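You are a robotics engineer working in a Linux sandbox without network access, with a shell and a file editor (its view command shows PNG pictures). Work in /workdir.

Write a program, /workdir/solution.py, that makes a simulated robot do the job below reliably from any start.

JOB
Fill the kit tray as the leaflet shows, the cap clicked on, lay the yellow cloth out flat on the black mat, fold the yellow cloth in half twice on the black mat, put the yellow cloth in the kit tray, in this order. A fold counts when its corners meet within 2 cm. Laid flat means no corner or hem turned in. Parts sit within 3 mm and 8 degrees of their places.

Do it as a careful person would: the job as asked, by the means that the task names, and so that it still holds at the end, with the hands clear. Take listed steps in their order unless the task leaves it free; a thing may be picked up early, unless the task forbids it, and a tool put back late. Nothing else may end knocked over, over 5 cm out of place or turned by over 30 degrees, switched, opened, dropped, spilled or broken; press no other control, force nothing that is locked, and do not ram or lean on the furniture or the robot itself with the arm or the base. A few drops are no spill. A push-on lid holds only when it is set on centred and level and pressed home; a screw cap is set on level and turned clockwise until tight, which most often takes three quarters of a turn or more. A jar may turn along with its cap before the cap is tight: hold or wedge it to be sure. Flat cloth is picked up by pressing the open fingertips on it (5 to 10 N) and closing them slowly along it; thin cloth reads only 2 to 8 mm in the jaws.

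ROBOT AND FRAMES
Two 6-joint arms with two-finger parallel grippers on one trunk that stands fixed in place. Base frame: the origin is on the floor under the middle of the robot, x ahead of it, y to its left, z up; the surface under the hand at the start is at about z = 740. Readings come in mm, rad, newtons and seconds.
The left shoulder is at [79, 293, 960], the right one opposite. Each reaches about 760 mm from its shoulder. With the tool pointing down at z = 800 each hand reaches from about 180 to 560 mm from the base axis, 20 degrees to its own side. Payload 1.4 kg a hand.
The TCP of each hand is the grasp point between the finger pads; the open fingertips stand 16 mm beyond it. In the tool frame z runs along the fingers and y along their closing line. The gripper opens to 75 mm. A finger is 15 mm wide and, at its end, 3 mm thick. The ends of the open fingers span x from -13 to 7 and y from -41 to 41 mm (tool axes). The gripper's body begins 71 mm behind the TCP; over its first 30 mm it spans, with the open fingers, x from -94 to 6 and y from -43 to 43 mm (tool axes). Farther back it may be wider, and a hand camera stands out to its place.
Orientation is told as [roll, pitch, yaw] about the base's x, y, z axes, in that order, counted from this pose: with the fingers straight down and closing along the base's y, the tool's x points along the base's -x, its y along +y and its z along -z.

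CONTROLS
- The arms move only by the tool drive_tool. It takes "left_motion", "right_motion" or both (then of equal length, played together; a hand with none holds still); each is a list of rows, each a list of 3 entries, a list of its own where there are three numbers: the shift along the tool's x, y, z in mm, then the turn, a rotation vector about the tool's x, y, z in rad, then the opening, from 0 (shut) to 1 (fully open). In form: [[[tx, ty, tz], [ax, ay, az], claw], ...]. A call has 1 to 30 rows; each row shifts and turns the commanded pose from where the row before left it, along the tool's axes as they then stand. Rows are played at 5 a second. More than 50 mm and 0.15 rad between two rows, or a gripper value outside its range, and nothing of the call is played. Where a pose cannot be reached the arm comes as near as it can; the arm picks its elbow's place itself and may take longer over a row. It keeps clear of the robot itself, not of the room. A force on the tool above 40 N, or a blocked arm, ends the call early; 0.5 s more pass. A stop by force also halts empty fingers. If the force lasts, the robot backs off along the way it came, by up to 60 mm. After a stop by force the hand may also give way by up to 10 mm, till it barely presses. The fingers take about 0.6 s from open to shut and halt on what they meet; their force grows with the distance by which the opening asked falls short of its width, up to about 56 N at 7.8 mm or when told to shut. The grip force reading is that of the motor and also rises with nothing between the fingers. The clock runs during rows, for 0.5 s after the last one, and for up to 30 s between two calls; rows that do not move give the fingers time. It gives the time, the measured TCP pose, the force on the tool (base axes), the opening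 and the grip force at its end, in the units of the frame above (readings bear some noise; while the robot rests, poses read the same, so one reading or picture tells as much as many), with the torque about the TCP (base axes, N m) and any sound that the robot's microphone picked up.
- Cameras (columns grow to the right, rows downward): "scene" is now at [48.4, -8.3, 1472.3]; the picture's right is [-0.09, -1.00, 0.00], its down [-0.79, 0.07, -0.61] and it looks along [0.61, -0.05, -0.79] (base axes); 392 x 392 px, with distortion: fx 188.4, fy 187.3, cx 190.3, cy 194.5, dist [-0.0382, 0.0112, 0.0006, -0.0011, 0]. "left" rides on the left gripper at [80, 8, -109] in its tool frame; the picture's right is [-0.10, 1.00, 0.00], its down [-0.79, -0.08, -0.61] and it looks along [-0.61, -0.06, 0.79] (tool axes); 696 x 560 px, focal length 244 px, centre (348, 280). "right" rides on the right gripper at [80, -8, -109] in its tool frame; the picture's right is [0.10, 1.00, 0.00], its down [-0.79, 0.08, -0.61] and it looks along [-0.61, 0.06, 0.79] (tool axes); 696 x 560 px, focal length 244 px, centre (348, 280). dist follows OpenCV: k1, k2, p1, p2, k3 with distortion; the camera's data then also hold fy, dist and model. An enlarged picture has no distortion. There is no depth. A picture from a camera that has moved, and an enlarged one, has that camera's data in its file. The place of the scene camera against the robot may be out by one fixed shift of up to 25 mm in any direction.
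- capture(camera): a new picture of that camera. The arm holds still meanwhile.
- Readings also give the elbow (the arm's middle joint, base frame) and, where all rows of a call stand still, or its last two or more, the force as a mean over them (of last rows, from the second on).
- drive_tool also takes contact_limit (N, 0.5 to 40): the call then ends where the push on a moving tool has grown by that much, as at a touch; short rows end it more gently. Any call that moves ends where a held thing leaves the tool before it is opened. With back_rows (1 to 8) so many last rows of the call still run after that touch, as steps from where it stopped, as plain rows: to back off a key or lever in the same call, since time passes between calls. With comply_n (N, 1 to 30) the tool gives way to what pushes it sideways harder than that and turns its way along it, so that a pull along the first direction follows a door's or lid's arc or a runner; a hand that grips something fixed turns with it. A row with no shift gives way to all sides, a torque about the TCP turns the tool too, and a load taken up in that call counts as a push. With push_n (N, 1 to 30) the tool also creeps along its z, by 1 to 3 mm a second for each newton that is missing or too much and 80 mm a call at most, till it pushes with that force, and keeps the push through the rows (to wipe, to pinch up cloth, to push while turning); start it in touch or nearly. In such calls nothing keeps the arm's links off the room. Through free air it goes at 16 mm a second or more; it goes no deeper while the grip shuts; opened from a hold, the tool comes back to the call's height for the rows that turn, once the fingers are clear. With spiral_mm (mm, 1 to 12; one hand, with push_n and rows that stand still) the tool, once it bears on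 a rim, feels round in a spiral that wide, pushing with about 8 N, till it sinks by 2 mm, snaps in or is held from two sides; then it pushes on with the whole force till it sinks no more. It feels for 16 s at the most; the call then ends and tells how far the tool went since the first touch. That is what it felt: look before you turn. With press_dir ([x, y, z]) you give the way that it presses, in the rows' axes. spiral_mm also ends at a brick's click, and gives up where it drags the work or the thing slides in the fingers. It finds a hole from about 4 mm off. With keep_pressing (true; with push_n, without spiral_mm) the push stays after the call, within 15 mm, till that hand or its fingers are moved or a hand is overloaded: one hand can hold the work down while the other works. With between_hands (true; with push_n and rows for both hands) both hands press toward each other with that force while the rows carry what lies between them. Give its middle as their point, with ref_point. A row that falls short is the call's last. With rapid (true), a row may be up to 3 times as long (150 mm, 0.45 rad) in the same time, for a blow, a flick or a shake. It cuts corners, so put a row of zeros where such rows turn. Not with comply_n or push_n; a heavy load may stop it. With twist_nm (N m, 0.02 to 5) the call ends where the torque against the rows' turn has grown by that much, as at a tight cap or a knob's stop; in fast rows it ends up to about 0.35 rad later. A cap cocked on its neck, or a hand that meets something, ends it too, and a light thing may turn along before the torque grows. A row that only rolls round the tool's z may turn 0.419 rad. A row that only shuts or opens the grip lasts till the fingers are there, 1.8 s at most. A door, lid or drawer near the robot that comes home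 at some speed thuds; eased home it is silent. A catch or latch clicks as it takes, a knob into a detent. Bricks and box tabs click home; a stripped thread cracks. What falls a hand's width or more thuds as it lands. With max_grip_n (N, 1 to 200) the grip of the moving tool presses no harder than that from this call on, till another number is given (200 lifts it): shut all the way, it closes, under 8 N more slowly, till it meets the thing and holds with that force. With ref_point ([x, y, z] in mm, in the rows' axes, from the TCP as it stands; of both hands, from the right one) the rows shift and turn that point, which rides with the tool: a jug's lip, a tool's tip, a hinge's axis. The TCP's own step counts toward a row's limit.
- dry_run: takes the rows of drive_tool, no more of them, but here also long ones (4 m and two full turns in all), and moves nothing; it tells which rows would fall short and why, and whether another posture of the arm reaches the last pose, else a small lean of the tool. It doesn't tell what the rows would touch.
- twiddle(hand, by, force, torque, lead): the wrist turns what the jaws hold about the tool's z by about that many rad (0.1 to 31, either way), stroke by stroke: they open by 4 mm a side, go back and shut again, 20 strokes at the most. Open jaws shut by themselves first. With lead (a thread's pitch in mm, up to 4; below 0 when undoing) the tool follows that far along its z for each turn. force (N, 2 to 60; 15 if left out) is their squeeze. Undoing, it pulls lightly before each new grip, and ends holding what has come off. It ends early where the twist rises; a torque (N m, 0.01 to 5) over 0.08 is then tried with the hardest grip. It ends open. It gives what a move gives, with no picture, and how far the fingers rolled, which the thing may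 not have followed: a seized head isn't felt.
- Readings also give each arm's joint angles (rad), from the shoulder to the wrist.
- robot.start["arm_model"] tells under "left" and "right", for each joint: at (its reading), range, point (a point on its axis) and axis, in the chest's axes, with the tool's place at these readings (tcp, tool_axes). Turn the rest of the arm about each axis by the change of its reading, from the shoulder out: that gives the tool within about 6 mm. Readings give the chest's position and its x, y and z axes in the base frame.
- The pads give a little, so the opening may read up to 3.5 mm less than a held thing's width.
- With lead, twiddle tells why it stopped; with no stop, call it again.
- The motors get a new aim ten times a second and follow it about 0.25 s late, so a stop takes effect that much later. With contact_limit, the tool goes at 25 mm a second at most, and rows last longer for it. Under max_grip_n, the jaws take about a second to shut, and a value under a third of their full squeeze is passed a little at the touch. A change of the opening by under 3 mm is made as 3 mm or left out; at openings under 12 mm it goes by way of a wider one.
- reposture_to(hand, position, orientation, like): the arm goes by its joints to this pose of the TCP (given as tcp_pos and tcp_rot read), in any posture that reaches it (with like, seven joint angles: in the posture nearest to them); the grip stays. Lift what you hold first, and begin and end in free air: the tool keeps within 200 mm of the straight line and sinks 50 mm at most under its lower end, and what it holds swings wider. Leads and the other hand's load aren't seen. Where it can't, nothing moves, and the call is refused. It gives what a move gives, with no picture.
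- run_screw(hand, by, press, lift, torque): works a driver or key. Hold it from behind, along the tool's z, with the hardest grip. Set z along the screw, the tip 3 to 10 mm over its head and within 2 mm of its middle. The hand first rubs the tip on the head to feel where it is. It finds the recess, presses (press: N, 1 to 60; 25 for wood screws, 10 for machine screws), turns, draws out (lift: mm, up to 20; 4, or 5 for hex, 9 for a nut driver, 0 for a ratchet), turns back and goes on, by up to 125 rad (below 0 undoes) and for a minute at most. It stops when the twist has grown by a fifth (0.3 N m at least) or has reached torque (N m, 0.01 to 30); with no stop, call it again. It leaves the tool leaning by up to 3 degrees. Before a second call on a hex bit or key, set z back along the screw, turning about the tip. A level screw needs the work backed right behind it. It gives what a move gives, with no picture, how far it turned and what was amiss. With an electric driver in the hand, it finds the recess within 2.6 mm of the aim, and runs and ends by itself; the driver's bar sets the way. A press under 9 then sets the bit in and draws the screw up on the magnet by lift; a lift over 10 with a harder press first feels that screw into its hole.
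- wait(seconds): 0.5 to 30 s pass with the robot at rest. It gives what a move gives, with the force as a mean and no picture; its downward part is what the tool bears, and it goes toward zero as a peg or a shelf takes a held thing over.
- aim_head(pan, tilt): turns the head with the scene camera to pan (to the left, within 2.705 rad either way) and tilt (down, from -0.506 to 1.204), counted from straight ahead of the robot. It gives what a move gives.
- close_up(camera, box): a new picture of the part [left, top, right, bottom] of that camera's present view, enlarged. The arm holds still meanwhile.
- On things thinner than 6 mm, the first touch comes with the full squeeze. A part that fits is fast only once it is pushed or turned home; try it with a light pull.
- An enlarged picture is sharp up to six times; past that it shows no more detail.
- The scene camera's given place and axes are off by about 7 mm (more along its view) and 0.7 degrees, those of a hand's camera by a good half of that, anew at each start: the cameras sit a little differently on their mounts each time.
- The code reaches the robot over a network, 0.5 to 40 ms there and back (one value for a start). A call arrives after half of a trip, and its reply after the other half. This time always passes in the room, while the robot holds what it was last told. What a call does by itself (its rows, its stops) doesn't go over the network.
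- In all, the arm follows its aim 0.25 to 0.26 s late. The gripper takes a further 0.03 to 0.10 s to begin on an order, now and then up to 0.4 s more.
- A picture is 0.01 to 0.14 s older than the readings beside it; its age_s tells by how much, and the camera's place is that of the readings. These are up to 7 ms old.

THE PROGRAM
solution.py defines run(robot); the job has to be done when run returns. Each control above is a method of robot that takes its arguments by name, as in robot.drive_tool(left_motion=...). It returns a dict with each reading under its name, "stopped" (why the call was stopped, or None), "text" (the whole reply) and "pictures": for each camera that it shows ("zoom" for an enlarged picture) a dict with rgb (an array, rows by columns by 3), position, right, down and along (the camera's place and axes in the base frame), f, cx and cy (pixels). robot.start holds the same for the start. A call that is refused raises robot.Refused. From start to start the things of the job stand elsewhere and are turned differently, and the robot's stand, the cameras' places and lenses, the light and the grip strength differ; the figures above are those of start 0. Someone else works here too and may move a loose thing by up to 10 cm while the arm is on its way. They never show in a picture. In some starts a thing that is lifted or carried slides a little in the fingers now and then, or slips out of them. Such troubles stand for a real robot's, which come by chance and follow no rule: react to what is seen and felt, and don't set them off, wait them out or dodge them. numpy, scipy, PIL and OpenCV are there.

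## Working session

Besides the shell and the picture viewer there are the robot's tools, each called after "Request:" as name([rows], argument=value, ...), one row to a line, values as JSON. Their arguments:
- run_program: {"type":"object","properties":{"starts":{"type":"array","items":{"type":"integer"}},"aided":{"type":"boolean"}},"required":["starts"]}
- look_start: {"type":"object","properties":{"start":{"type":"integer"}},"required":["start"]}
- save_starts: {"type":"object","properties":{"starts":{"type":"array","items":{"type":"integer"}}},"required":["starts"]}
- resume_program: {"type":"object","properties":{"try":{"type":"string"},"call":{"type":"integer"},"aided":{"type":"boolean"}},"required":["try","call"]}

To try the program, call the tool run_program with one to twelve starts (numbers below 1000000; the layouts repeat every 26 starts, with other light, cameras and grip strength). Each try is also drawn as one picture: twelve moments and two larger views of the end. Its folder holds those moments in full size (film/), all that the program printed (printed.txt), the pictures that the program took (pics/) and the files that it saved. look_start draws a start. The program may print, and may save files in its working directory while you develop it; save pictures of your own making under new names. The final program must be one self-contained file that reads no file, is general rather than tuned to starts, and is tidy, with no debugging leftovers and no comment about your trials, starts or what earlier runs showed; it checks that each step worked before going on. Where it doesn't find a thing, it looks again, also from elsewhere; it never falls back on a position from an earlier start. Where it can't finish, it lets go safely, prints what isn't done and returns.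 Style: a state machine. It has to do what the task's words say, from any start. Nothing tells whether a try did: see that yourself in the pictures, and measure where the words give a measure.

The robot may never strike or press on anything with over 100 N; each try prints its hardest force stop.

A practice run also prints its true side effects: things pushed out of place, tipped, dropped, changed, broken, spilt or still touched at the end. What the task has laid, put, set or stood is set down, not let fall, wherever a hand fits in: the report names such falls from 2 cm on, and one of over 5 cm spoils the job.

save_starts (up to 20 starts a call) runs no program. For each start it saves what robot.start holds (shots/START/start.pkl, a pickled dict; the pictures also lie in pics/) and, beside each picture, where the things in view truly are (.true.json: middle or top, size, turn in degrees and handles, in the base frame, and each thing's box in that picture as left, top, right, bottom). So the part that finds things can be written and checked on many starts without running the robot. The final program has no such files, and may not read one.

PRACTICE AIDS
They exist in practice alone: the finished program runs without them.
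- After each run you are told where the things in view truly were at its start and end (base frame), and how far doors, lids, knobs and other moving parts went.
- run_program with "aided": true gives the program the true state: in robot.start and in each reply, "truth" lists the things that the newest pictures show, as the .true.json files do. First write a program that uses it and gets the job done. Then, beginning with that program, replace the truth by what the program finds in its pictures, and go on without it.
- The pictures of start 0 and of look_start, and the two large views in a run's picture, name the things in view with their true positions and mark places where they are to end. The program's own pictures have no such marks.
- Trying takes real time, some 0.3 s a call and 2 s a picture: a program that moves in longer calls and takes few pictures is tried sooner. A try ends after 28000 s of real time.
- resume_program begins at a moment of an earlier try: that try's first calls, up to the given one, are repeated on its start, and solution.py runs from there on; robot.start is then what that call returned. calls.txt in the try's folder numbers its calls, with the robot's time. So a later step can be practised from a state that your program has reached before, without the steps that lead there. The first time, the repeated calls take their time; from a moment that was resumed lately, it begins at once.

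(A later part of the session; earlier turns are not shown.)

View /workdir/view/a.png

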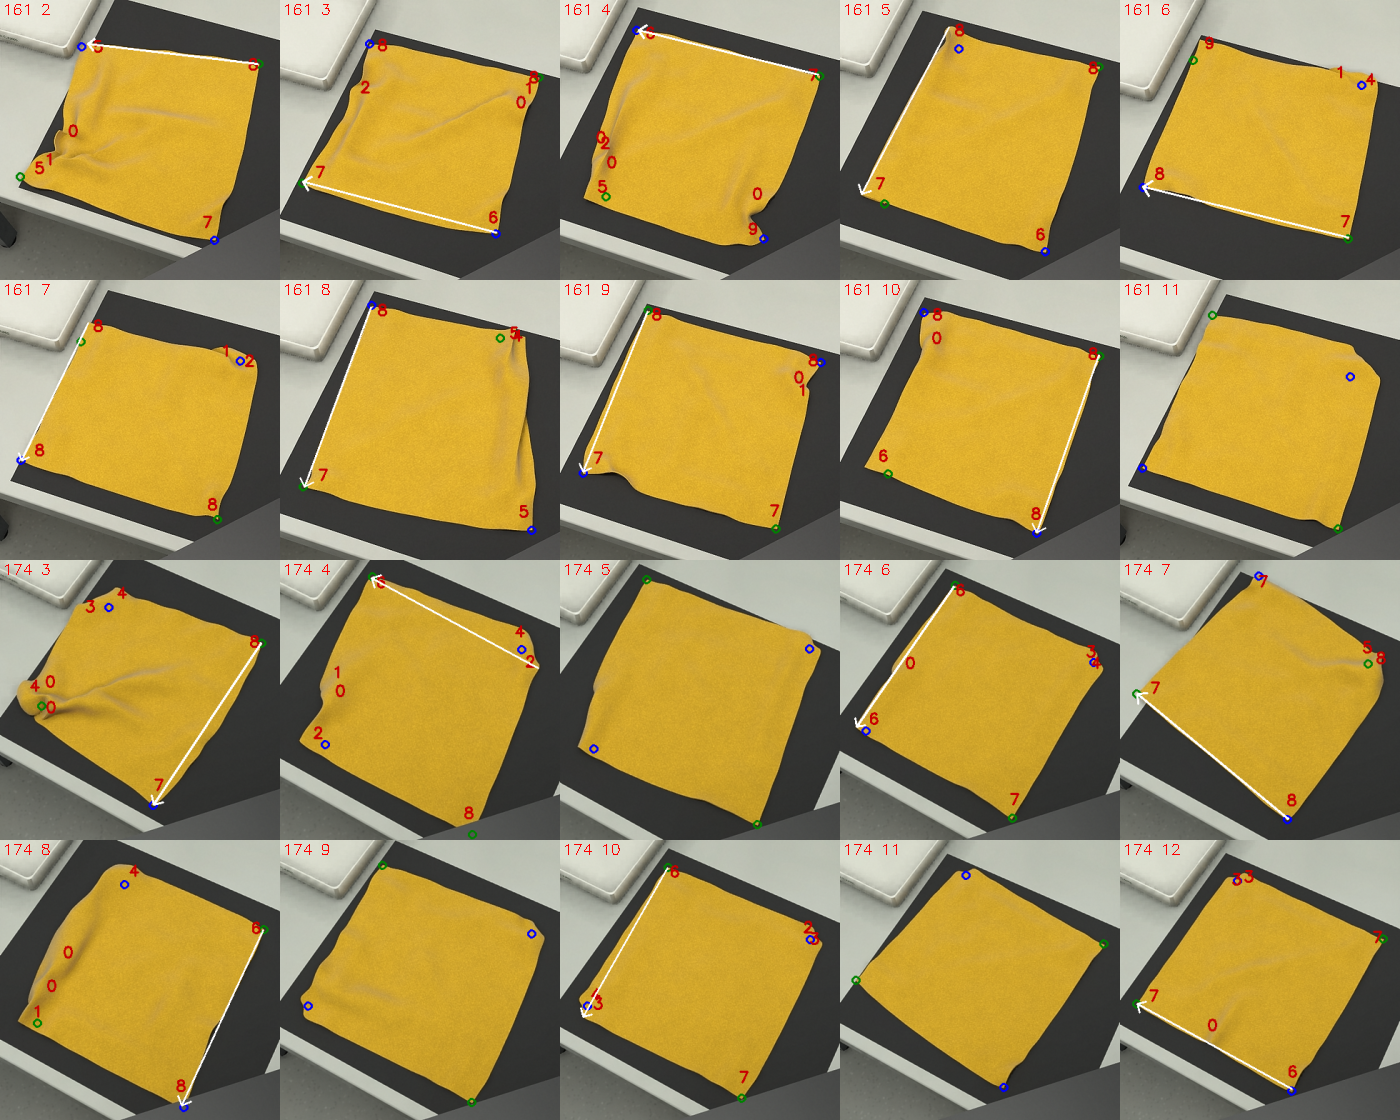

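```bash
cd /workdir; wc -l src/*; cat src/62_folding.py
```

```text
    30 src/00_head.py
   279 src/10_geometry.py
   303 src/20_arm.py
   407 src/30_rig.py
   251 src/40_tray.py
   137 src/55_cloth_sight.py
   159 src/58_bench.py
   354 src/59_parts.py
   311 src/60_cloth_moves.py
   341 src/61_spreading.py
   398 src/62_folding.py
   327 src/80_job.py
  3297 total


# ---------------------------------------------------------------- folding the cloth and putting it away

JAW_GAP = 28.0
PIN_GAP = 46.0
CREASE_GAP = 56.0
STRIP_HALF = np.array([63.0, 125.0])
PAD_HALF = np.array([63.0, 63.0])
STRIP_BITE = np.array([22.0, 28.0])         # the lower fingertip's aim: in from the hem, back from its loose corners
PAD_BITE = np.array([31.0, 24.0])
RIDGE = 22.0                                # how far a pinched crease lies inside the jaws
SLANT = 3.5                                 # the crease is off the middle at one end, as the inner layer creeps in the second fold


def jaw_axes(way, tilt, sense):
    """Axes of a hand whose fingers lean towards the heading way, one finger above the other."""
    return hand_axes(way + sense * np.pi / 2, tilt, way)


def jaw_tcp(xy, height, axes, gap=JAW_GAP):
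    """The TCP that puts the tip of the lower finger at this place."""
    return tcp_for(at(xy, height), axes) + axes[..., 1] * np.sign(axes[..., 2:, 1]) * (gap / 2 + 3)


def jaw_tip(arm):
    position, axes = arm.pose
    return position - jaw_tcp([0, 0], -TABLE_Z, axes, arm.gap)


class Hem:
    """An open edge of folded cloth, between two of its corners: the end of the fold and the loose corners.

    A finger that is under the fold can run along the hem and so get under all layers at the corners."""

    def __init__(self, corners, folded, loose):
        self.folded, self.loose, self.opposite = corners[folded], corners[loose], corners[(2 * loose - folded) % 4]
        self.inward = unit(corners[(2 * folded - loose) % 4] - self.folded + self.opposite - self.loose)
        self.sense = np.sign(cross2(self.inward, self.loose - self.folded))
        self.along = left_of(self.inward) * self.sense
        self.door = self.folded + self.inward * 22

    def pad(self):
        """The place of the pad that comes of turning this hem of a strip over, and the ends of the pad's hem at that fold."""
        return Frame(self.opposite - (self.along + self.inward) * PAD_HALF[0], heading(self.along)), (0, 3)[::int(self.sense)]

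    def spot(self, bite):
        return self.loose + self.inward * bite[0] - self.along * bite[1]

    def way(self, angle):
        """The heading that is turned by this angle from along the hem towards the cloth."""
        return heading(self.along) - self.sense * angle


class Slip:
    """How one hand gets to grip a hem near its loose corners while the other pins the cloth down."""

    def __init__(self, arm, hem, spot, entry, grip, cost):
        self.arm, self.hem, self.spot, self.entry, self.grip, self.cost = arm, hem, spot, entry, grip, cost
        self.pin = self.poses = self.exit = None

    def axes(self, shares):
        """The hand's axes when its angle and its tilt have gone these shares of the way from the entry to the grip."""
        angle, tilt = self.entry + (self.grip - self.entry) * shares
        return jaw_axes(self.hem.way(angle), tilt, self.hem.sense)

    def doorstep(self, depth):
        return self.hem.door + towards(self.hem.way(self.entry[0])) * depth

    def turned(self, turn, tilt, twist):
        """The hand's axes when the gripped corners have been turned over, like a page, by this angle."""
        way = self.hem.way(self.grip[0])
        bend = (np.pi / 2 - tilt) * np.cos(turn)
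        return (rot_z(twist) @ rot(np.r_[left_of(self.hem.inward), 0] * turn) @ rot(np.r_[left_of(towards(way)), 0] * bend)
                @ jaw_axes(way, np.pi / 2, self.hem.sense))


class FoldHands(SpreadHands):
    """Grips the loose corners of folded cloth between the flats of the fingers, which leaves no crease."""

    SHORT, ALONG, ARC = 9.0, 3.0, 92.0
    LAYING = ((185, 136), (172, 122), (102, 98), (42, 40), (0, 20))      # run and height; the hems meet the mat at a flat angle

    def cheapest(self, arm, axes, cost, stations, **options):
        """The index of the cheapest axes that allow the lower fingertip at each (xy, height, gap), or None."""
        good = np.all([self.rig.allows(arm, jaw_tcp(xy, height, axes, gap), axes, 0.13, 8, skim=14, **options)
                       for xy, height, gap in stations], 0) & (cost < np.inf)
        return np.flatnonzero(good)[cost[good].argmin()] if good.any() else None

    def slip_plans(self, arm, hem, bite, depths):
        """Ways for a hand to grip a hem near its loose corners, starting with its fingertip at these depths in the door."""
        angle, tilt = grid(np.arange(0.5, 1.01, 0.1), [0.9, 1.0, 1.1])
        cost = 3 * (angle - 0.7) ** 2 + 2 * (1.1 - tilt)
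        spot = hem.spot(bite)
        i = self.cheapest(arm, jaw_axes(hem.way(angle), tilt, hem.sense), cost,
                          [(hem.door + towards(hem.way(angle)) * depth, height, JAW_GAP) for depth in depths for height in (0, 45)])
        if i is None:
            return
        entry, entry_cost = np.array([angle[i], tilt[i]]), cost[i]
        angle, tilt = grid(np.arange(0.6, 1.11, 0.1), [0.7, 0.8, 0.9])
        cost = entry_cost + 2 * (angle - 0.8) ** 2 + (0.9 - tilt)
        while (i := self.cheapest(arm, jaw_axes(hem.way(angle), tilt, hem.sense), cost,
                                  [(spot, 0, JAW_GAP), (spot, 5, 3), (spot, 50, 3)])) is not None:
            plan = Slip(arm, hem, spot, entry, np.array([angle[i], tilt[i]]), cost[i])
            if self.cheapest(arm, plan.axes([1, 0])[None], np.zeros(1), [(spot, 0, JAW_GAP)]) is not None:
                yield plan
            cost = np.where(angle < angle[i], cost, np.inf)

    def plan_page(self, plan):
        """Add the poses that turn the gripped end over, like a page, on to the other end; True if there are any."""
        hem, start = plan.hem, plan.spot
        end = hem.opposite + hem.along * (self.ALONG - STRIP_BITE[1]) - hem.inward * (STRIP_BITE[0] + self.SHORT)
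        tilt, twist = grid(np.arange(0.4, 0.91, 0.1), np.arange(-3, 4) * 0.1)
        cost = 0.6 * np.abs(0.8 - tilt) + 8 * twist ** 2
        way = hem.way(-plan.grip[0]) + twist
        out = end + hem.inward * 22 - towards(way) * 8
        i = self.cheapest(plan.arm, jaw_axes(way, tilt, -hem.sense), cost,
                          [(end + hem.inward * 10, 10, 3), (end, 45, 3), (out, 10, 25), (out, 40, 25)])
        if i is None:
            return False
        plan.poses, plan.exit, plan.cost = [], [np.r_[out[i] - end, 3]], plan.cost + cost[i]
        for turn in np.linspace(0, np.pi, 11)[1:]:
            share = max(turn / np.pi, (1 - np.cos(turn)) / 2)
            axes = plan.turned(turn, plan.grip[1] if turn < np.pi / 2 else tilt[i], twist[i] * share)
            tip = at(start + (end - start) * share, 14 + self.ARC * np.sin(turn))
            plan.poses.append((tip - axes @ [-3.0, 0.0, TIP], axes))
        return self.rig.allows(plan.arm, *map(np.array, zip(*plan.poses)), 0.1, 8, skim=14).all()

    def plan_delivery(self, plan, pad, bed):
        """Add the poses that lay the gripped pad in the bed, its far corner first; True if there are any."""
        quarter, skew, twist, tilt = grid(np.arange(4), np.arange(-3, 4) * 0.1, np.arange(-2, 3) * 0.15, np.arange(0.3, 0.91, 0.15))
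        cost = 3 * skew ** 2 + 3 * twist ** 2 + 0.5 * np.abs(tilt - 0.75)
        turn = bed.yaw + quarter * np.pi / 2 + skew - pad.yaw
        ahead = towards(heading(pad.xy - plan.spot) + turn)
        end = bed.xy - ahead * (norm(pad.xy - plan.spot) - 5)
        way = plan.hem.way(plan.grip[0]) + turn + twist
        axes = jaw_axes(way, tilt, plan.hem.sense)
        path = [(end + ahead * forward, height, 3) for forward, height in ((75, 185), (75, 135), (35, 55), (0, 13))]
        leaving = [(end - towards(way) * back, height, 20) for back, height in ((0, 13), (20, 15), (44, 36))]
        i = self.cheapest(plan.arm, axes, cost, path + leaving, ignore=("bed",))
        if i is None:
            return False
        plan.poses = [(jaw_tcp(xy[i], height, axes[i], 3), axes[i]) for xy, height, _ in path]
        plan.exit, plan.cost = [np.r_[xy[i] - end[i], height - 13] for xy, height, _ in leaving[1:]], plan.cost + cost[i]
        return True

    def plan_pin(self, plan):
        """Find where and how the other hand can press the cloth down with both fingertips, near the fold; True if it can."""
        rig, hem, arm, other = self.rig, plan.hem, plan.arm, self.rig.other(plan.arm)
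        stations = [(plan.doorstep(-20), 50, 0), (plan.doorstep(14), 0, 0), (plan.spot, 0, 1)]
        stations += [(hem.door + (plan.spot - hem.door) * share, 0, [1, 0]) for share in (0.4, 0.7, 1)]
        passing = [arm.balls(jaw_tcp(xy, height, plan.axes(shares)), plan.axes(shares), JAW_GAP) for xy, height, shares in stations]
        passing = np.vstack([centres for centres, _ in passing]), np.hstack([radii for _, radii in passing])
        swing, tilt, depth, opening = grid(np.arange(-6, 7) * 0.3, np.arange(0, 0.91, 0.15), [70, 80, 90, 100], [PIN_GAP, 0])
        yaw = heading(hem.door - other.base) + swing
        axes = hand_axes(yaw, tilt)
        reach = axes[:, :2, 1] * (np.sign(axes[:, :2, 1] @ hem.along) * opening / 2)[:, None]
        spots = hem.folded + hem.inward * depth[:, None] + hem.along * 16 + reach
        cost = (depth - 70) / 60 + 0.5 * (opening == 0) + 0.1 * tilt + 0.02 * swing ** 2
        good = np.abs(depth + 2 * reach @ hem.inward - 88) < 25
        for height in (0, 62):
            good[good] = rig.allows(other, tcp_for(at(spots[good], height), axes[good]), axes[good], skim=8)
        if good.any():
            cost[good] += crowding(ball_gap(other.balls(tcp_for(at(spots[good]), axes[good]), axes[good], PIN_GAP), passing) + APART - 12)
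        i = np.where(good, cost, np.inf).argmin()
        plan.pin, plan.cost = (spots[i], axes[i], opening[i]), plan.cost + cost[i] / 2
        return good[i] and cost[i] < np.inf

    def best_pinned(self, plans):
        return next((plan for plan in sorted(plans, key=lambda plan: plan.cost)[:4] if self.plan_pin(plan)), None)

    def plan_quartering(self, arm, strip, side):
        """A hand's cheapest second fold for a strip whose loose edges lie to this side of its frame's x, or None."""
        hem = Hem(strip.world(box_corners(STRIP_HALF)), *((1, 0) if arm is self.rig.left else (2, 3))[::side])
        return self.best_pinned(filter(self.plan_page, self.slip_plans(arm, hem, STRIP_BITE, (14,))))

    def plan_packing(self, pad, corners, ends, bed):
        """The cheapest way to grip the pad by the hem with these ends and lay it in the bed, or None."""
        plans = [next(self.slip_plans(arm, Hem(corners, *ends), PAD_BITE, (-20, 14)), None) for arm in self.rig.arms]
        return self.best_pinned([plan for plan in plans if plan and self.plan_delivery(plan, pad, bed)])

    def best_place(self, frame, half, turns, worth, pace):
        """Of the places on the mat for a cloth of this half size, the best as (cost, place, plan), or None.

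        worth(place, limit) gives (cost, plan) or None; a shift by pace from frame counts as a cost of 1."""
        mat, places, best = self.rig.mat, [], (3.0, None)
        for x, y, turn in zip(*grid(np.arange(-80, 81, 20), np.arange(-105, 106, 21), turns)):
            place = Frame(mat.world([x, y]), frame.yaw + turn)
            if (np.abs(mat.local(place.world(box_corners(half)))) < MAT_HALF - 16).all():
                places.append(((norm(place.xy - frame.xy) + 100 * abs(turn)) / pace, place))
        for effort, place in sorted(places, key=lambda place: place[0]):
            if effort > best[0] - 0.1:
                break
            found = worth(place, best[0] - effort)
            if found is not None and effort + found[0] < best[0]:
                best = (effort + found[0], place, found[1])
        return best[1] and best

    def plan_shove(self, pad, ends, bed):
        """The place and the shove that bring the pad to where it can be gripped well, or None."""
        def worth(place, limit):
            plan = self.plan_packing(place, place.world(box_corners(PAD_HALF)), ends, bed)
            if plan is None or 2 * plan.cost > limit:
                return None
            turn = wrap(place.yaw - pad.yaw)
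            track = np.linspace(pad.xy, place.xy, int(max(abs(turn) / 0.09, norm(place.xy - pad.xy) / 12)) + 2)
            shoves = [(shove[0], {arm: track}, shove[1]) for arm in self.rig.arms if (shove := self.shove_plan({arm: track}, turn))]
            return (2 * plan.cost, min(shoves, key=lambda shove: shove[0])[1:]) if shoves else None

        return self.best_place(pad, PAD_HALF, np.arange(-12, 13) * 0.25, worth, 400.0)

    def plan_halving(self, corners, bed):
        """How two hands pinch the flat cloth on its middle line and lay it down doubled, or None.

        Gives the spots, the postures, the turn, the paths and the plan for the second fold."""
        left, right = self.rig.arms
        middles, options = (corners + np.roll(corners, -1, 0)) / 2, []
        for i, side, folder in itertools.product(range(4), (1, -1), self.rig.arms):
            line = unit(middles[i] - middles[i - 2])
            spots = {left: middles[i] - line * 18, right: middles[i - 2] + line * 18}
            frame, span = Frame(corners.mean(0), heading(line) - np.pi / 2), norm(spots[left] - spots[right]) / 2 - 1
            spots[folder] = spots[folder] + left_of(line) * side * SLANT
            pinch = self.plan(spots, dict.fromkeys(spots, left_of(line)), senses={folder: -folder.side})
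            if pinch is None:
                continue

            def worth(place, limit):
                fold = self.plan_quartering(folder, place, side)
                if fold is None or fold.cost > limit:
                    return None
                paths = {arm: [at(place.world([side * (back + RIDGE - STRIP_HALF[0]), arm.side * span]), height)
                               for back, height in self.LAYING] for arm in spots}
                turn = place.yaw - frame.yaw
                return fold.cost + self.carry_cost(paths, turn, trail=fold.hem.along), (spots, pinch[1], turn, paths, fold)

            self.adopt(pinch[1])
            found = self.best_place(frame, STRIP_HALF, np.arange(-6, 7) * 0.2, worth, 600.0)
            if found is not None:
                options.append((pinch[0] + found[0], found[2]))
        best = (np.inf, None)
        for cost, plan in sorted(options, key=lambda option: option[0]):
            if cost + 0.3 < best[0]:
                packing = self.plan_shove(*plan[-1].hem.pad(), bed) or (4.0,)
                best = min(best, (cost + packing[0] / 2, plan), key=lambda option: option[0])
        return best[1]

    def reaches(self, view, starts, way, steps, height):
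        """How far the cloth reaches this way from each row of starting points, where the picture shows it; else nan."""
        pixels = view.project(at(starts[:, None] + way * steps[:, None], height))
        reaches = (steps[0] + (steps[1] - steps[0]) * (sample(yellowness(view.rgb), pixels) > 0.4).sum(-1))[view.sees(pixels).all(-1)]
        return np.median(reaches) if len(reaches) > 2 else np.nan

    def lopsided(self, arm, inward, way):
        """How much farther the pinched cloth reaches this way from the fingers than the other way."""
        view, starts = self.rig.hand_view(arm), self.touch(arm) + inward * np.arange(0, 31, 5)[:, None]
        one, other = (self.reaches(view, starts, way * sense, np.arange(70, 135, 0.5), 2) for sense in (1, -1))
        log('   flaps', arm.name, one, other, 'gap', arm.gap); FLAPS(arm, inward); SNAP2(view, 'flaps_' + arm.name)
        return np.nan_to_num(one - other)

    def halve(self, spots, ways, turn, paths, fold, leeway):
        """Make the first fold, and leave one finger under its end; False if the cloth was not caught evenly."""
        rig, arm = self.rig, fold.arm
        self.approach(spots, ways, CREASE_GAP)
        inward, way = unit(spots[rig.other(arm)] - spots[arm]), rot_z(-turn)[:2, :2] @ fold.hem.along
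        if not self.pinch(spots, CREASE_GAP) or max(abs(self.lopsided(arm, inward, way) - 2 * SLANT),
                                                    abs(self.lopsided(rig.other(arm), -inward, way))) > leeway:
            self.spread({hand: self.axes[hand][:2, 1] for hand in spots}, 20)
            return False
        self.carry({hand: [self.tip(hand) + UP * 130, path[0]] for hand, path in paths.items()}, turn)
        HUNG(fold)
        self.carry({hand: path[1:] for hand, path in paths.items()}, trail=fold.hem.along)
        rig.settle(*spots)
        log('   lean', [(hand.name, (hand.goal[1][:2, 2] @ fold.hem.along).round(2), (hand.goal[1][:2, 2] @ fold.hem.inward).round(2)) for hand in spots]); REL('laid', fold)
        if not self.holds(*spots):
            return False
        tip, axes = jaw_tip(arm), arm.goal[1]
        gaps = np.linspace(3, JAW_GAP, 6)
        rig.play({arm: rig.joint_path(arm, [(jaw_tcp(tip, tip[2] - TABLE_Z, axes, gap), axes) for gap in gaps])}, {arm: gaps / FULL_GAP})
        self.holding.discard(arm)
        self.follow({arm: [(jaw_tcp(fold.doorstep(26), 6, fold.axes(0)), fold.axes(0))]}, step=12); REL('swivel', fold)
        self.withdraw(rig.other(arm))
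        return True

    def skim(self, arm, stations, rows):
        """Take the lower fingertip through (xy, height, axes), a few at a time, holding it to its line.

        A fingertip that touches the mat digs in, so it is raised a little whenever it does."""
        lead, first, raised = np.zeros(3), 0, 0.0
        while first < len(stations):
            part = stations[first:first + rows]
            path = self.rig.joint_path(arm, [(jaw_tcp(xy, height + raised, axes) + lead, axes) for xy, height, axes in part])
            if self.rig.play({arm: path}, contact_limit=16):
                lead = lead + np.clip(0.6 * (at(part[-1][0], part[-1][1] + raised) - jaw_tip(arm)), -1.5, 1.5)
                first, raised = first + rows, raised + 0.7 * (arm.force[2] > 8)
            else:
                raised += 1.0
                self.rig.shift(arm, UP * 2)
            if raised > 4:
                raise Trouble("a finger stuck on the mat")

    def pin(self, plan):
        other, (spot, axes, opening) = self.rig.other(plan.arm), plan.pin
        log('   pin', ((spot - plan.hem.folded) @ np.c_[plan.hem.inward, plan.hem.along]).round(), (axes[:2, 1] @ np.c_[plan.hem.inward, plan.hem.along]).round(1), opening)
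        self.approach({other: spot}, {other: (0, axes)}, opening)
        self.hover({other: spot}, 25)
        self.rig.settle(other, within=3)
        self.hover({other: spot}, 4, step=7)
        self.slide({other: (spot, spot)}, 8, rows=2)

    def feel_floor(self, arm, xy, axes):
        """Touch the mat with the lower fingertip; gives the height at which that seems to be."""
        touch = self.rig.joint_path(arm, [(jaw_tcp(xy, 0, axes), axes)])[0]
        self.rig.play({arm: [(arm.aim + touch) / 2, touch] + [touch + arm.give(touch, -UP * 5)] * 2})
        return jaw_tip(arm)[2] - TABLE_Z

    def enter(self, plan):
        """Slip the lower finger under the fold from outside; gives the floor's height."""
        rig, arm, axes = self.rig, plan.arm, plan.axes(0)
        outside, inside = plan.doorstep(-20), plan.doorstep(14)
        above, near = rig.joint_path(arm, [(jaw_tcp(outside, height, axes), axes) for height in (50, 12)])
        rig.swing({arm: above}, claws={arm: JAW_GAP / FULL_GAP})
        rig.play({arm: [(above + near) / 2, near]})
        rig.settle(arm)
        floor = self.feel_floor(arm, outside, axes)
        heights = floor + 2.2 + np.array([2.5, 2, 1, 0.5, 0, 0, 0, 0, 0, 0.5, 1, 1])
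        self.skim(arm, [(xy, height, axes) for xy, height in zip(np.linspace(outside, inside, 12), heights)], 2)
        return floor

    def slip(self, plan, floor, thickness):
        """Run the lower finger along the hem and grip; True if the jaws hold all layers, which are at least this thick."""
        rig, arm, hem, other = self.rig, plan.arm, plan.hem, self.rig.other(plan.arm)
        inside = jaw_tip(arm)[:2]
        drift = hem.inward * ((plan.spot - inside) @ hem.inward)
        self.skim(arm, [(inside + (plan.spot - inside - drift) * share + drift * min(3 * share, 1), floor + 3.5,
                         plan.axes([min(3 * share, 1), 0])) for share in np.linspace(0, 1, 13)[1:]], 4)
        shares = np.minimum(np.arange(8) / 5, 1)
        turns, gaps = [plan.axes([1, share]) for share in shares], JAW_GAP + (3 - JAW_GAP) * shares
        shutting = rig.joint_path(arm, [(jaw_tcp(plan.spot, floor + 4, axes, gap), axes) for axes, gap in zip(turns, gaps)])
        rig.play({arm: shutting}, {arm: (gaps - 3) / FULL_GAP})
        self.adopt({arm: (0, turns[-1])})
        self.holding.add(arm)
        log('   slip gap', arm.gap, arm.name, 'cost', round(plan.cost, 2), plan.entry.round(1), plan.grip.round(1), 'floor', round(floor, 1)); REL('slip', plan)
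        if not (held := arm.gap >= thickness):
            self.slip_out(arm, [np.r_[-towards(hem.way(plan.grip[0])) * 26, 5]])
        self.hover({other: plan.pin[0]}, 6)
        for _ in range(2):
            rig.edge_away(other)
        rig.park(other)
        return held

    def slip_out(self, arm, offsets):
        """Open the jaws and draw the lower finger out from under the cloth, by way of these offsets."""
        position, axes = arm.goal
        position = position + axes[:, 1] * np.sign(axes[2, 1]) * 8
        self.follow({arm: [(position, axes)]}, claws={arm: 20 / FULL_GAP}, step=4)
        self.holding.discard(arm)
        self.follow({arm: [(position + offset, axes) for offset in offsets]}, step=8)
        self.rig.play({arm: np.linspace(arm.aim, self.rig.raised(arm, arm.aim, 45), 6)[1:]})

    def corner_offset(self, view, corner, ways, usual):
        """How far a corner of the strip lies from where it usually does, along the two ways that lead out of the cloth there."""
        reaches = [self.reaches(view, corner - aside * np.arange(12, 33, 4)[:, None], way, np.arange(-25, 25, 0.5), 3)
                   for way, aside in (ways, ways[::-1])]
        return np.clip(np.nan_to_num(np.subtract(reaches, usual)), -12, 12)

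    def far_offset(self, hem):
        """How the second fold's end has to shift for the strip as it lies; a shift along the strip counts at both its ends."""
        view, ways = self.rig.scene_view(at(hem.opposite + box_corners([60, 60]))), np.array([hem.inward, hem.along])
        offset = self.corner_offset(view, hem.opposite, ways, [5.5, 7.0])
        log('   far', offset.round(1)); SNAP2(view, 'far')
        return (offset * [1.8, 0.5]) @ ways

    def quarter(self, plan):
        """With a finger under the strip's end, make the second fold; False if the jaws did not get both layers."""
        self.pin(plan); REL('pinned', plan); MARK('pinned', plan=plan)
        view = self.rig.hand_view(plan.arm); log('   nearby', self.corner_offset(view, plan.hem.loose, np.array([-plan.hem.inward, plan.hem.along]), [0, 0]).round(1)); SNAP2(view, 'near') #DEV
        if not self.slip(plan, self.feel_floor(plan.arm, plan.doorstep(26), plan.axes(0)), 1.9):
            return False
        offsets = np.linspace(np.zeros(3), np.r_[self.far_offset(plan.hem), 0], len(plan.poses))
        poses = [(position + offset, axes) for (position, axes), offset in zip(plan.poses, offsets)]
        reachable = self.rig.allows(plan.arm, *map(np.array, zip(*poses)), 0.03, 4, skim=14).all()
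        MARK('slip', plan=plan); self.follow({plan.arm: poses if reachable else plan.poses})
        self.rig.settle(plan.arm); REL('down', plan)
        self.slip_out(plan.arm, plan.exit); REL('out', plan)
        return True

    def deliver(self, plan):
        """Grip the pad and lay it in the bed; False if the jaws did not get all layers."""
        rig, arm = self.rig, plan.arm
        MARK('pad', plan=plan); self.pin(plan)
        if not self.slip(plan, self.enter(plan), 3.9):
            return False
        rig.shift(arm, UP * 45)
        rig.swing({arm: rig.joint_path(arm, plan.poses[:1])[0]}); CLOTH('   over')
        self.follow({arm: plan.poses[1:]}, step=12)
        rig.settle(arm); CLOTH('   down')
        self.slip_out(arm, plan.exit)
        return True
```

```bash
cd /workdir; cat src/80_job.py
```

```text
# ---------------------------------------------------------------- the job, as a state machine

class Job:
    """Each state is a method that does one step, checks it, and names the next state."""

    STEPS = 160             # how many steps the job may take
    PATIENCE = 12           # how many of them may go wrong in a row

    def __init__(self, robot):
        self.rig = Rig(robot)
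        self.bench = self.parts = self.cloth = self.home = self.stand = None
        self.sheet = self.fold = self.facing = self.nick = None
        self.troubles, self.clearings, self.halvings, self.widest, self.towed = 0, 0, 0, 0.0, False
        self.begin("flatten")

    def run(self, state="calibrate"):
        reason = "it takes too many steps"
        for _ in range(self.STEPS):
            log('STATE', state, self.rig.reply["clock"], round(time.process_time()), round(time.time() - G.setdefault('t0', time.time())))
            try:
                following = getattr(self, state)()
                self.troubles *= state in ("survey", "flatten")
            except Exception as trouble:
                log('TROUBLE', trouble, *([] if isinstance(trouble, Trouble) else [__import__('traceback').format_exc()[-600:]]))
                following, self.troubles = "survey" if self.bench else "calibrate", self.troubles + 1
                self.rig.variety += 0.3
                    self.let_go()
                if self.troubles >= self.PATIENCE:
                    reason = trouble
                    break
            state = following
            if state == "done":
                return
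            self.let_go()
        print(f"Stopped in the step '{state}', as {reason}. Not done: {', '.join(self.left_to_do())}.")

    def left_to_do(self):
        steps = [f"putting the {part.name} in its place" for part in PARTS if not (self.bench and self.bench.seated(part))]
        steps += ["laying the cloth out flat", "folding it twice"] * (self.stage == "flatten")
        return steps + ["putting the cloth in the tray"]

    def let_go(self):
        """Set down what the hands hold, and take them out of the way."""
        rig = self.rig
        if self.cloth is not None:
            self.cloth.let_go()
        for arm in rig.arms:
            arm.relax()
            if len(arm.load) and not (arm.gap > 12 and self.parts.put_aside(arm)):
                self.parts.release(arm)
        rig.park(*rig.arms)

    def calibrate(self):
        rig = self.rig
        rig.park(*rig.arms)
        rig.locate_mat()
        for arm in rig.arms:
            rig.locate_fingers(arm)
            rig.calibrate(arm)
            rig.park(arm)
        self.bench = Bench(rig)
        self.parts, self.cloth = PartHands(rig, self.bench), FoldHands(rig, self.bench)
        return "survey"

    def survey(self):
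        """Look where the tray and the loose parts are now."""
        bench = self.bench
        self.rig.park(*self.rig.arms)
        if not bench.look_at_tray() or not bench.look_at_cloth():
            raise Trouble("the tray or the cloth is not in view")
        bench.check_seats()
        missing = bench.look_for([part for part in PARTS if not bench.seated(part)])
        if missing and self.troubles and self.clearings < 2:
            return "clear"
        if missing:
            raise Trouble(f"the {missing[0].name} is not in view")
        loose = [part for part in PARTS if not bench.seated(part)]
        if not loose:
            if self.home and bench.tray.is_at(self.home):
                self.home = None
            return self.stage if bench.tray.is_at(self.tray_place()) else "place_tray"
        if self.crowded(loose[0]) and self.clearings < 2:
            return "clear"
        return "fetch_tray" if max(self.parts.seat_cost(part, bench.tray) for part in loose) > 0.65 else "fill"

    def crowded(self, part):
        """Whether the cloth lies so near the part that a finger would catch it."""
        xy = self.bench.poses[part][0][:2]
        return cv2.pointPolygonTest(self.bench.cloth.astype(np.float32), tuple(xy), True) > -part.radius - 8

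    def clear(self):
        """Draw the cloth away from a part that it may hide, or from the one that is to be picked up next."""
        bench, mat = self.bench, self.rig.mat
        self.clearings += 1
        if all(part in bench.poses for part in PARTS):
            xy = next(bench.poses[part][0][:2] for part in PARTS if not bench.seated(part))
        else:
            xy = bench.cloth.mean(0) + np.array([100, -100]) @ mat.axes
        plan = self.cloth.plan_clearing(xy); log('   clear', xy, bool(plan))
        if plan is not None:
            self.cloth.shove(*plan)
        return "survey"

    def slide_tray(self, drag):
        """Move one part out of the tray's way or, if there is none, slide the tray; True in that case."""
        bench, parts = self.bench, self.parts
        if drag.cost == np.inf:
            raise Trouble("no hand can slide the tray")
        for part in PARTS:
            if not bench.seated(part) and drag.sweeps(part, bench.poses[part][0][:2]):
                spots = parts.free_spots(part)
                spots = spots[~drag.sweeps(part, spots) & (np.abs(drag.target.local(spots)) > Tray.HALF + 60).any(-1)]
                self.move_part(*parts.plan_relay(part, spots, drag.target.seat(part))[1:], parts.set_down)
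                return False
        if not drag.run():
            raise Trouble("the tray did not follow the hand")
        bench.move_tray(drag.target)
        return True

    def move_part(self, source, target, finish):
        if source is None:
            raise Trouble("no hand can take a part where it has to go")
        log(source.part.name, finish.__name__, source.arm.name, 'tilt', round(np.arccos(-source.axes[2, 2]), 2), target.pose[0].round()); G['arm'] = source.arm
        if not self.parts.pick(source):
            raise Trouble(f"the {source.part.name} was not picked up")
        if not finish(target):
            raise Trouble(f"the {source.part.name} did not get to its place")
        self.rig.variety = 0.0

    def fetch_tray(self):
        """Slide the tray along the bench until the hands reach its holes with ease."""
        rig, tray = self.rig, self.bench.tray
        self.home = self.home or tray
        options = []
        obstacles, rig.obstacles = rig.obstacles, {}
        for offset in np.stack(grid([0, -25], np.arange(-240, 241, 40)), -1):
            target = Tray(tray.xy + offset @ rig.mat.axes, tray.yaw)
            if rig.mat.local(target.hull())[:, 1].max() < 460:
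                cost = max(self.parts.seat_cost(part, target) for part in PARTS)
                options.append((cost + norm(offset) / 1000 + 0.1 * (offset[0] != 0), target))
        rig.obstacles = obstacles
        target = min(options, key=lambda option: option[0])[1]
        log('fetch', rig.mat.local(target.xy) - rig.mat.local(tray.xy))
        if norm(target.xy - tray.xy) < 1:
            return "fill"
        self.slide_tray(Drag(rig, self.bench, target))
        return "survey"

    def fill(self):
        """Put the next part in its place, or nearer to it."""
        bench, parts = self.bench, self.parts
        part, *others = [part for part in PARTS if not bench.seated(part)]
        cost, *holds = parts.plan(part, bench.poses[part], bench.seat(part), 40)
        if cost > 0.85:
            relay_cost, *relay = parts.plan_relay(part, parts.free_spots(part), bench.seat(part))
            log('relay', cost, relay_cost)
            if min(cost, relay_cost) == np.inf and others:
                # Another part stands in the hand's way: the nearest goes first.
                place = bench.poses[part][0]
                other = min(others, key=lambda other: norm(bench.poses[other][0] - place))
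                spots = parts.free_spots(other)
                relay_cost, *relay = parts.plan_relay(other, spots[norm(spots - place[:2]) > 280], bench.tray.seat(other))
            if relay_cost < cost - 0.1:
                self.move_part(*relay, parts.set_down)
                return "survey"
        self.move_part(*holds, parts.insert)
        return "survey"

    def off_mat(self, tray):
        mat = self.rig.mat
        overlap = MAT_HALF[1] + 25 - mat.local(tray.hull())[:, 1].min()
        return tray if overlap < 35 else Tray(tray.xy + mat.axes[1] * overlap, tray.yaw)

    def tray_place(self):
        """Where the filled tray is to stand: where it was found, but off the mat and in reach until the cloth is in it."""
        home = self.home or self.bench.tray
        return home if self.stage == "inspect" else self.stand or self.off_mat(home)

    def place_tray(self):
        self.home = self.home or self.bench.tray
        self.slide_tray(Drag(self.rig, self.bench, self.tray_place()))
        return "survey"

    def look_at_cloth(self, height, yaw):
        self.rig.park(*self.rig.arms)
        if not self.bench.look_at_cloth(height, closely=True):
            raise Trouble("the cloth is not in view")
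        self.sheet, self.cloth.untouched = Sheet(self.bench.cloth, yaw), True
        SHOW(self.sheet, name=self.stage)
        return self.sheet

    def begin(self, stage):
        """Go on to a stage of the cloth's handling, which is taken up again after a trouble."""
        self.stage, self.strokes = stage, 0
        return stage

    def on_mat(self, sheet):
        return (np.abs(self.rig.mat.local(sheet.corners)) < MAT_HALF - 3).all()

    def flatten(self):
        """Choose by the cloth's outline what it needs next to lie flat on the mat."""
        hands, sheet = self.cloth, self.look_at_cloth(3, self.rig.mat.yaw)
        hands.lanes = hands.lanes or hands.find_lanes()
        gained = sheet.area > self.widest + 2500 or sheet.open
        self.widest, self.rig.variety = max(sheet.area, self.widest - 1500), 0.0 if gained else min(self.rig.variety + 0.15, 1.0)
        if (np.abs(self.bench.tray.bed.local(sheet.outline.mean(0))) < 95).all():
            return "take_out"
        if sheet.flat and self.on_mat(sheet):
            return "halve"
        return "smooth" if sheet.open and self.strokes < 4 and not self.towed else "lay_out"

    def smooth(self):
        """Press the corners down and square the cloth up, as long as that helps."""
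        hands, sheet = self.cloth, self.sheet
        helps = self.strokes == 0 or sheet.nicks.max() < max(self.nick - 1.5, 9)
        self.strokes, self.nick = self.strokes + 1, sheet.nicks.max()
        plan = helps and hands.plan_smoothing(sheet, hands.lanes[0].place)
        log('   stroke', plan and (round(plan[0], 2), [(self.rig.mat.local(t[0]).round(), (t[-1] - t[0]).round()) for t in plan[1].values()]))
        if not plan:
            return "lay_out"
        hands.hints, hands.tried = [], []
        hands.shove(*plan[1:])
        return "flatten"

    def lay_out(self):
        """Lift the cloth by two of its corners, or by one, and lay it out again."""
        hands, sheet = self.cloth, self.sheet
        self.strokes = 0
        corners = hands.corners_of(sheet, self.bench.views)
        grabs = [] if sheet.packed else hands.grabs_of(sheet, corners, self.bench.views[0])
        plan = hands.best_grab(grabs)
        worth, best = plan[0].worth if plan else 0.0, grabs[0].worth if grabs else 0.0
        SHOW2(corners, grabs, plan)
        far = worth < 0.86 * best and best > 0.2 and not self.towed
        drawing = far and sheet.area > 0.75 * SIDE ** 2 and hands.plan_drawing(sheet, grabs[0])
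        towing = far and not drawing and not sheet.open and worth < 0.6 * best and hands.plan_tow(grabs[0])
        self.towed = bool(drawing or towing)
        if drawing:
            log('   draw', [(self.rig.mat.local(t[0]).round(), (t[-1] - t[0]).round()) for t in drawing[1].values()], 'cpu', round(time.process_time()))
            hands.hints, hands.tried = [], []
            hands.shove(*drawing[1:])
            return "flatten"
        if towing:
            held = hands.tow(*towing)
        elif worth > 0.1:
            held = hands.lay_by_pair(*plan)
        else:
            beliefs = self.rig.varied([corner.belief for corner in corners])
            trailing = next(filter(None, (hands.plan_trail(corners[i]) for i in np.argsort(-beliefs))), None)
            held = hands.trail(*trailing) if trailing else hands.fetch(sheet.outline.mean(0))
        if not held:
            raise Trouble("the cloth was not held by its corners")
        return "flatten"

    def take_out(self):
        """Bring cloth that lies badly in the tray back on to the mat."""
        bed = self.bench.tray.bed
        del self.rig.obstacles["bed"]
        if not self.cloth.fetch(bed.world(np.clip(bed.local(self.sheet.outline.mean(0)), -50, 50))):
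            raise Trouble("the cloth did not come out of the tray")
        return "survey"

    def halve(self):
        """Make the first fold."""
        plan = self.cloth.plan_halving(self.sheet.corners, self.bench.tray.bed)
        if plan is None:
            return "smooth" if self.strokes < 4 else "lay_out"
        self.fold = plan[-1]
        log('   halve', self.rig.mat.local(self.fold.hem.loose).round(), self.fold.hem.along.round(2), self.fold.arm.name, 'turn', round(plan[2], 2))
        self.halvings += 1
        if not self.cloth.halve(*plan, leeway=10 + 2 * self.halvings):
            raise Trouble("the cloth was not held on its middle line")
        return "quarter"

    def quarter(self):
        """Make the second fold."""
        hem = self.fold.hem
        if not self.cloth.quarter(self.fold):
            raise Trouble("the second fold did not take both layers")
        self.facing = heading(hem.along)
        return self.begin("pack")

    def pack(self):
        """Check the folds, and put the cloth in the tray or shove it to where it can be gripped for that."""
        hands, bed, sheet = self.cloth, self.bench.tray.bed, self.look_at_cloth(5, self.facing)
        if not sheet.quartered or not self.on_mat(sheet) or self.strokes > 7:
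            return self.begin("flatten")
        self.strokes, self.facing = self.strokes + 1, sheet.frame.yaw
        ends = self.fold.hem.pad()[1]
        plan = hands.plan_packing(sheet.frame, sheet.corners, ends, bed)
        if plan is None or plan.cost > 0.5 + 0.3 * self.strokes:
            found = hands.plan_shove(sheet.frame, ends, bed)
            log('   shove', plan and round(plan.cost, 2), found and (round(found[0], 2), self.rig.mat.local(found[1].xy), round(wrap(found[1].yaw - sheet.frame.yaw), 2), [a.name for a in found[2][0]]))
            if found is not None:
                self.facing = found[1].yaw
                hands.shove(*found[2])
                return "pack"
        if plan is None:
            return "turn_tray"
        if hands.deliver(plan):
            self.begin("inspect")
        return "survey"

    def turn_tray(self):
        """Find how the tray has to stand for a hand to lay the folded cloth in it."""
        bench, tray = self.bench, self.bench.tray
        for nearer, turn in ((40, 0), (30, 0.45), (30, 0.8), (30, -0.45), (30, -0.8), (100, 0)):
            stand = self.off_mat(Tray(tray.xy - self.rig.mat.axes[0] * nearer, tray.yaw + turn))
            bench.move_tray(stand)
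            found = self.cloth.plan_shove(self.sheet.frame, self.fold.hem.pad()[1], stand.bed)
            bench.move_tray(tray)
            if found and Drag(self.rig, bench, stand).cost < np.inf:
                self.stand = stand; log('   stand', nearer, turn)
                return "place_tray"
        self.begin("flatten")
        raise Trouble("no hand can lay the folded cloth in the tray")

    def inspect(self):
        """Check that the cloth lies folded in the tray."""
        bed = self.bench.tray.bed
        sheet = self.look_at_cloth(9, bed.yaw)
        log('   bed', bed.local(sheet.corners).round().tolist(), np.abs(bed.local(sheet.outline)).max(0).round())
        return "done" if sheet.packed and (np.abs(bed.local(sheet.outline)) < 102).all() else self.begin("flatten")
```

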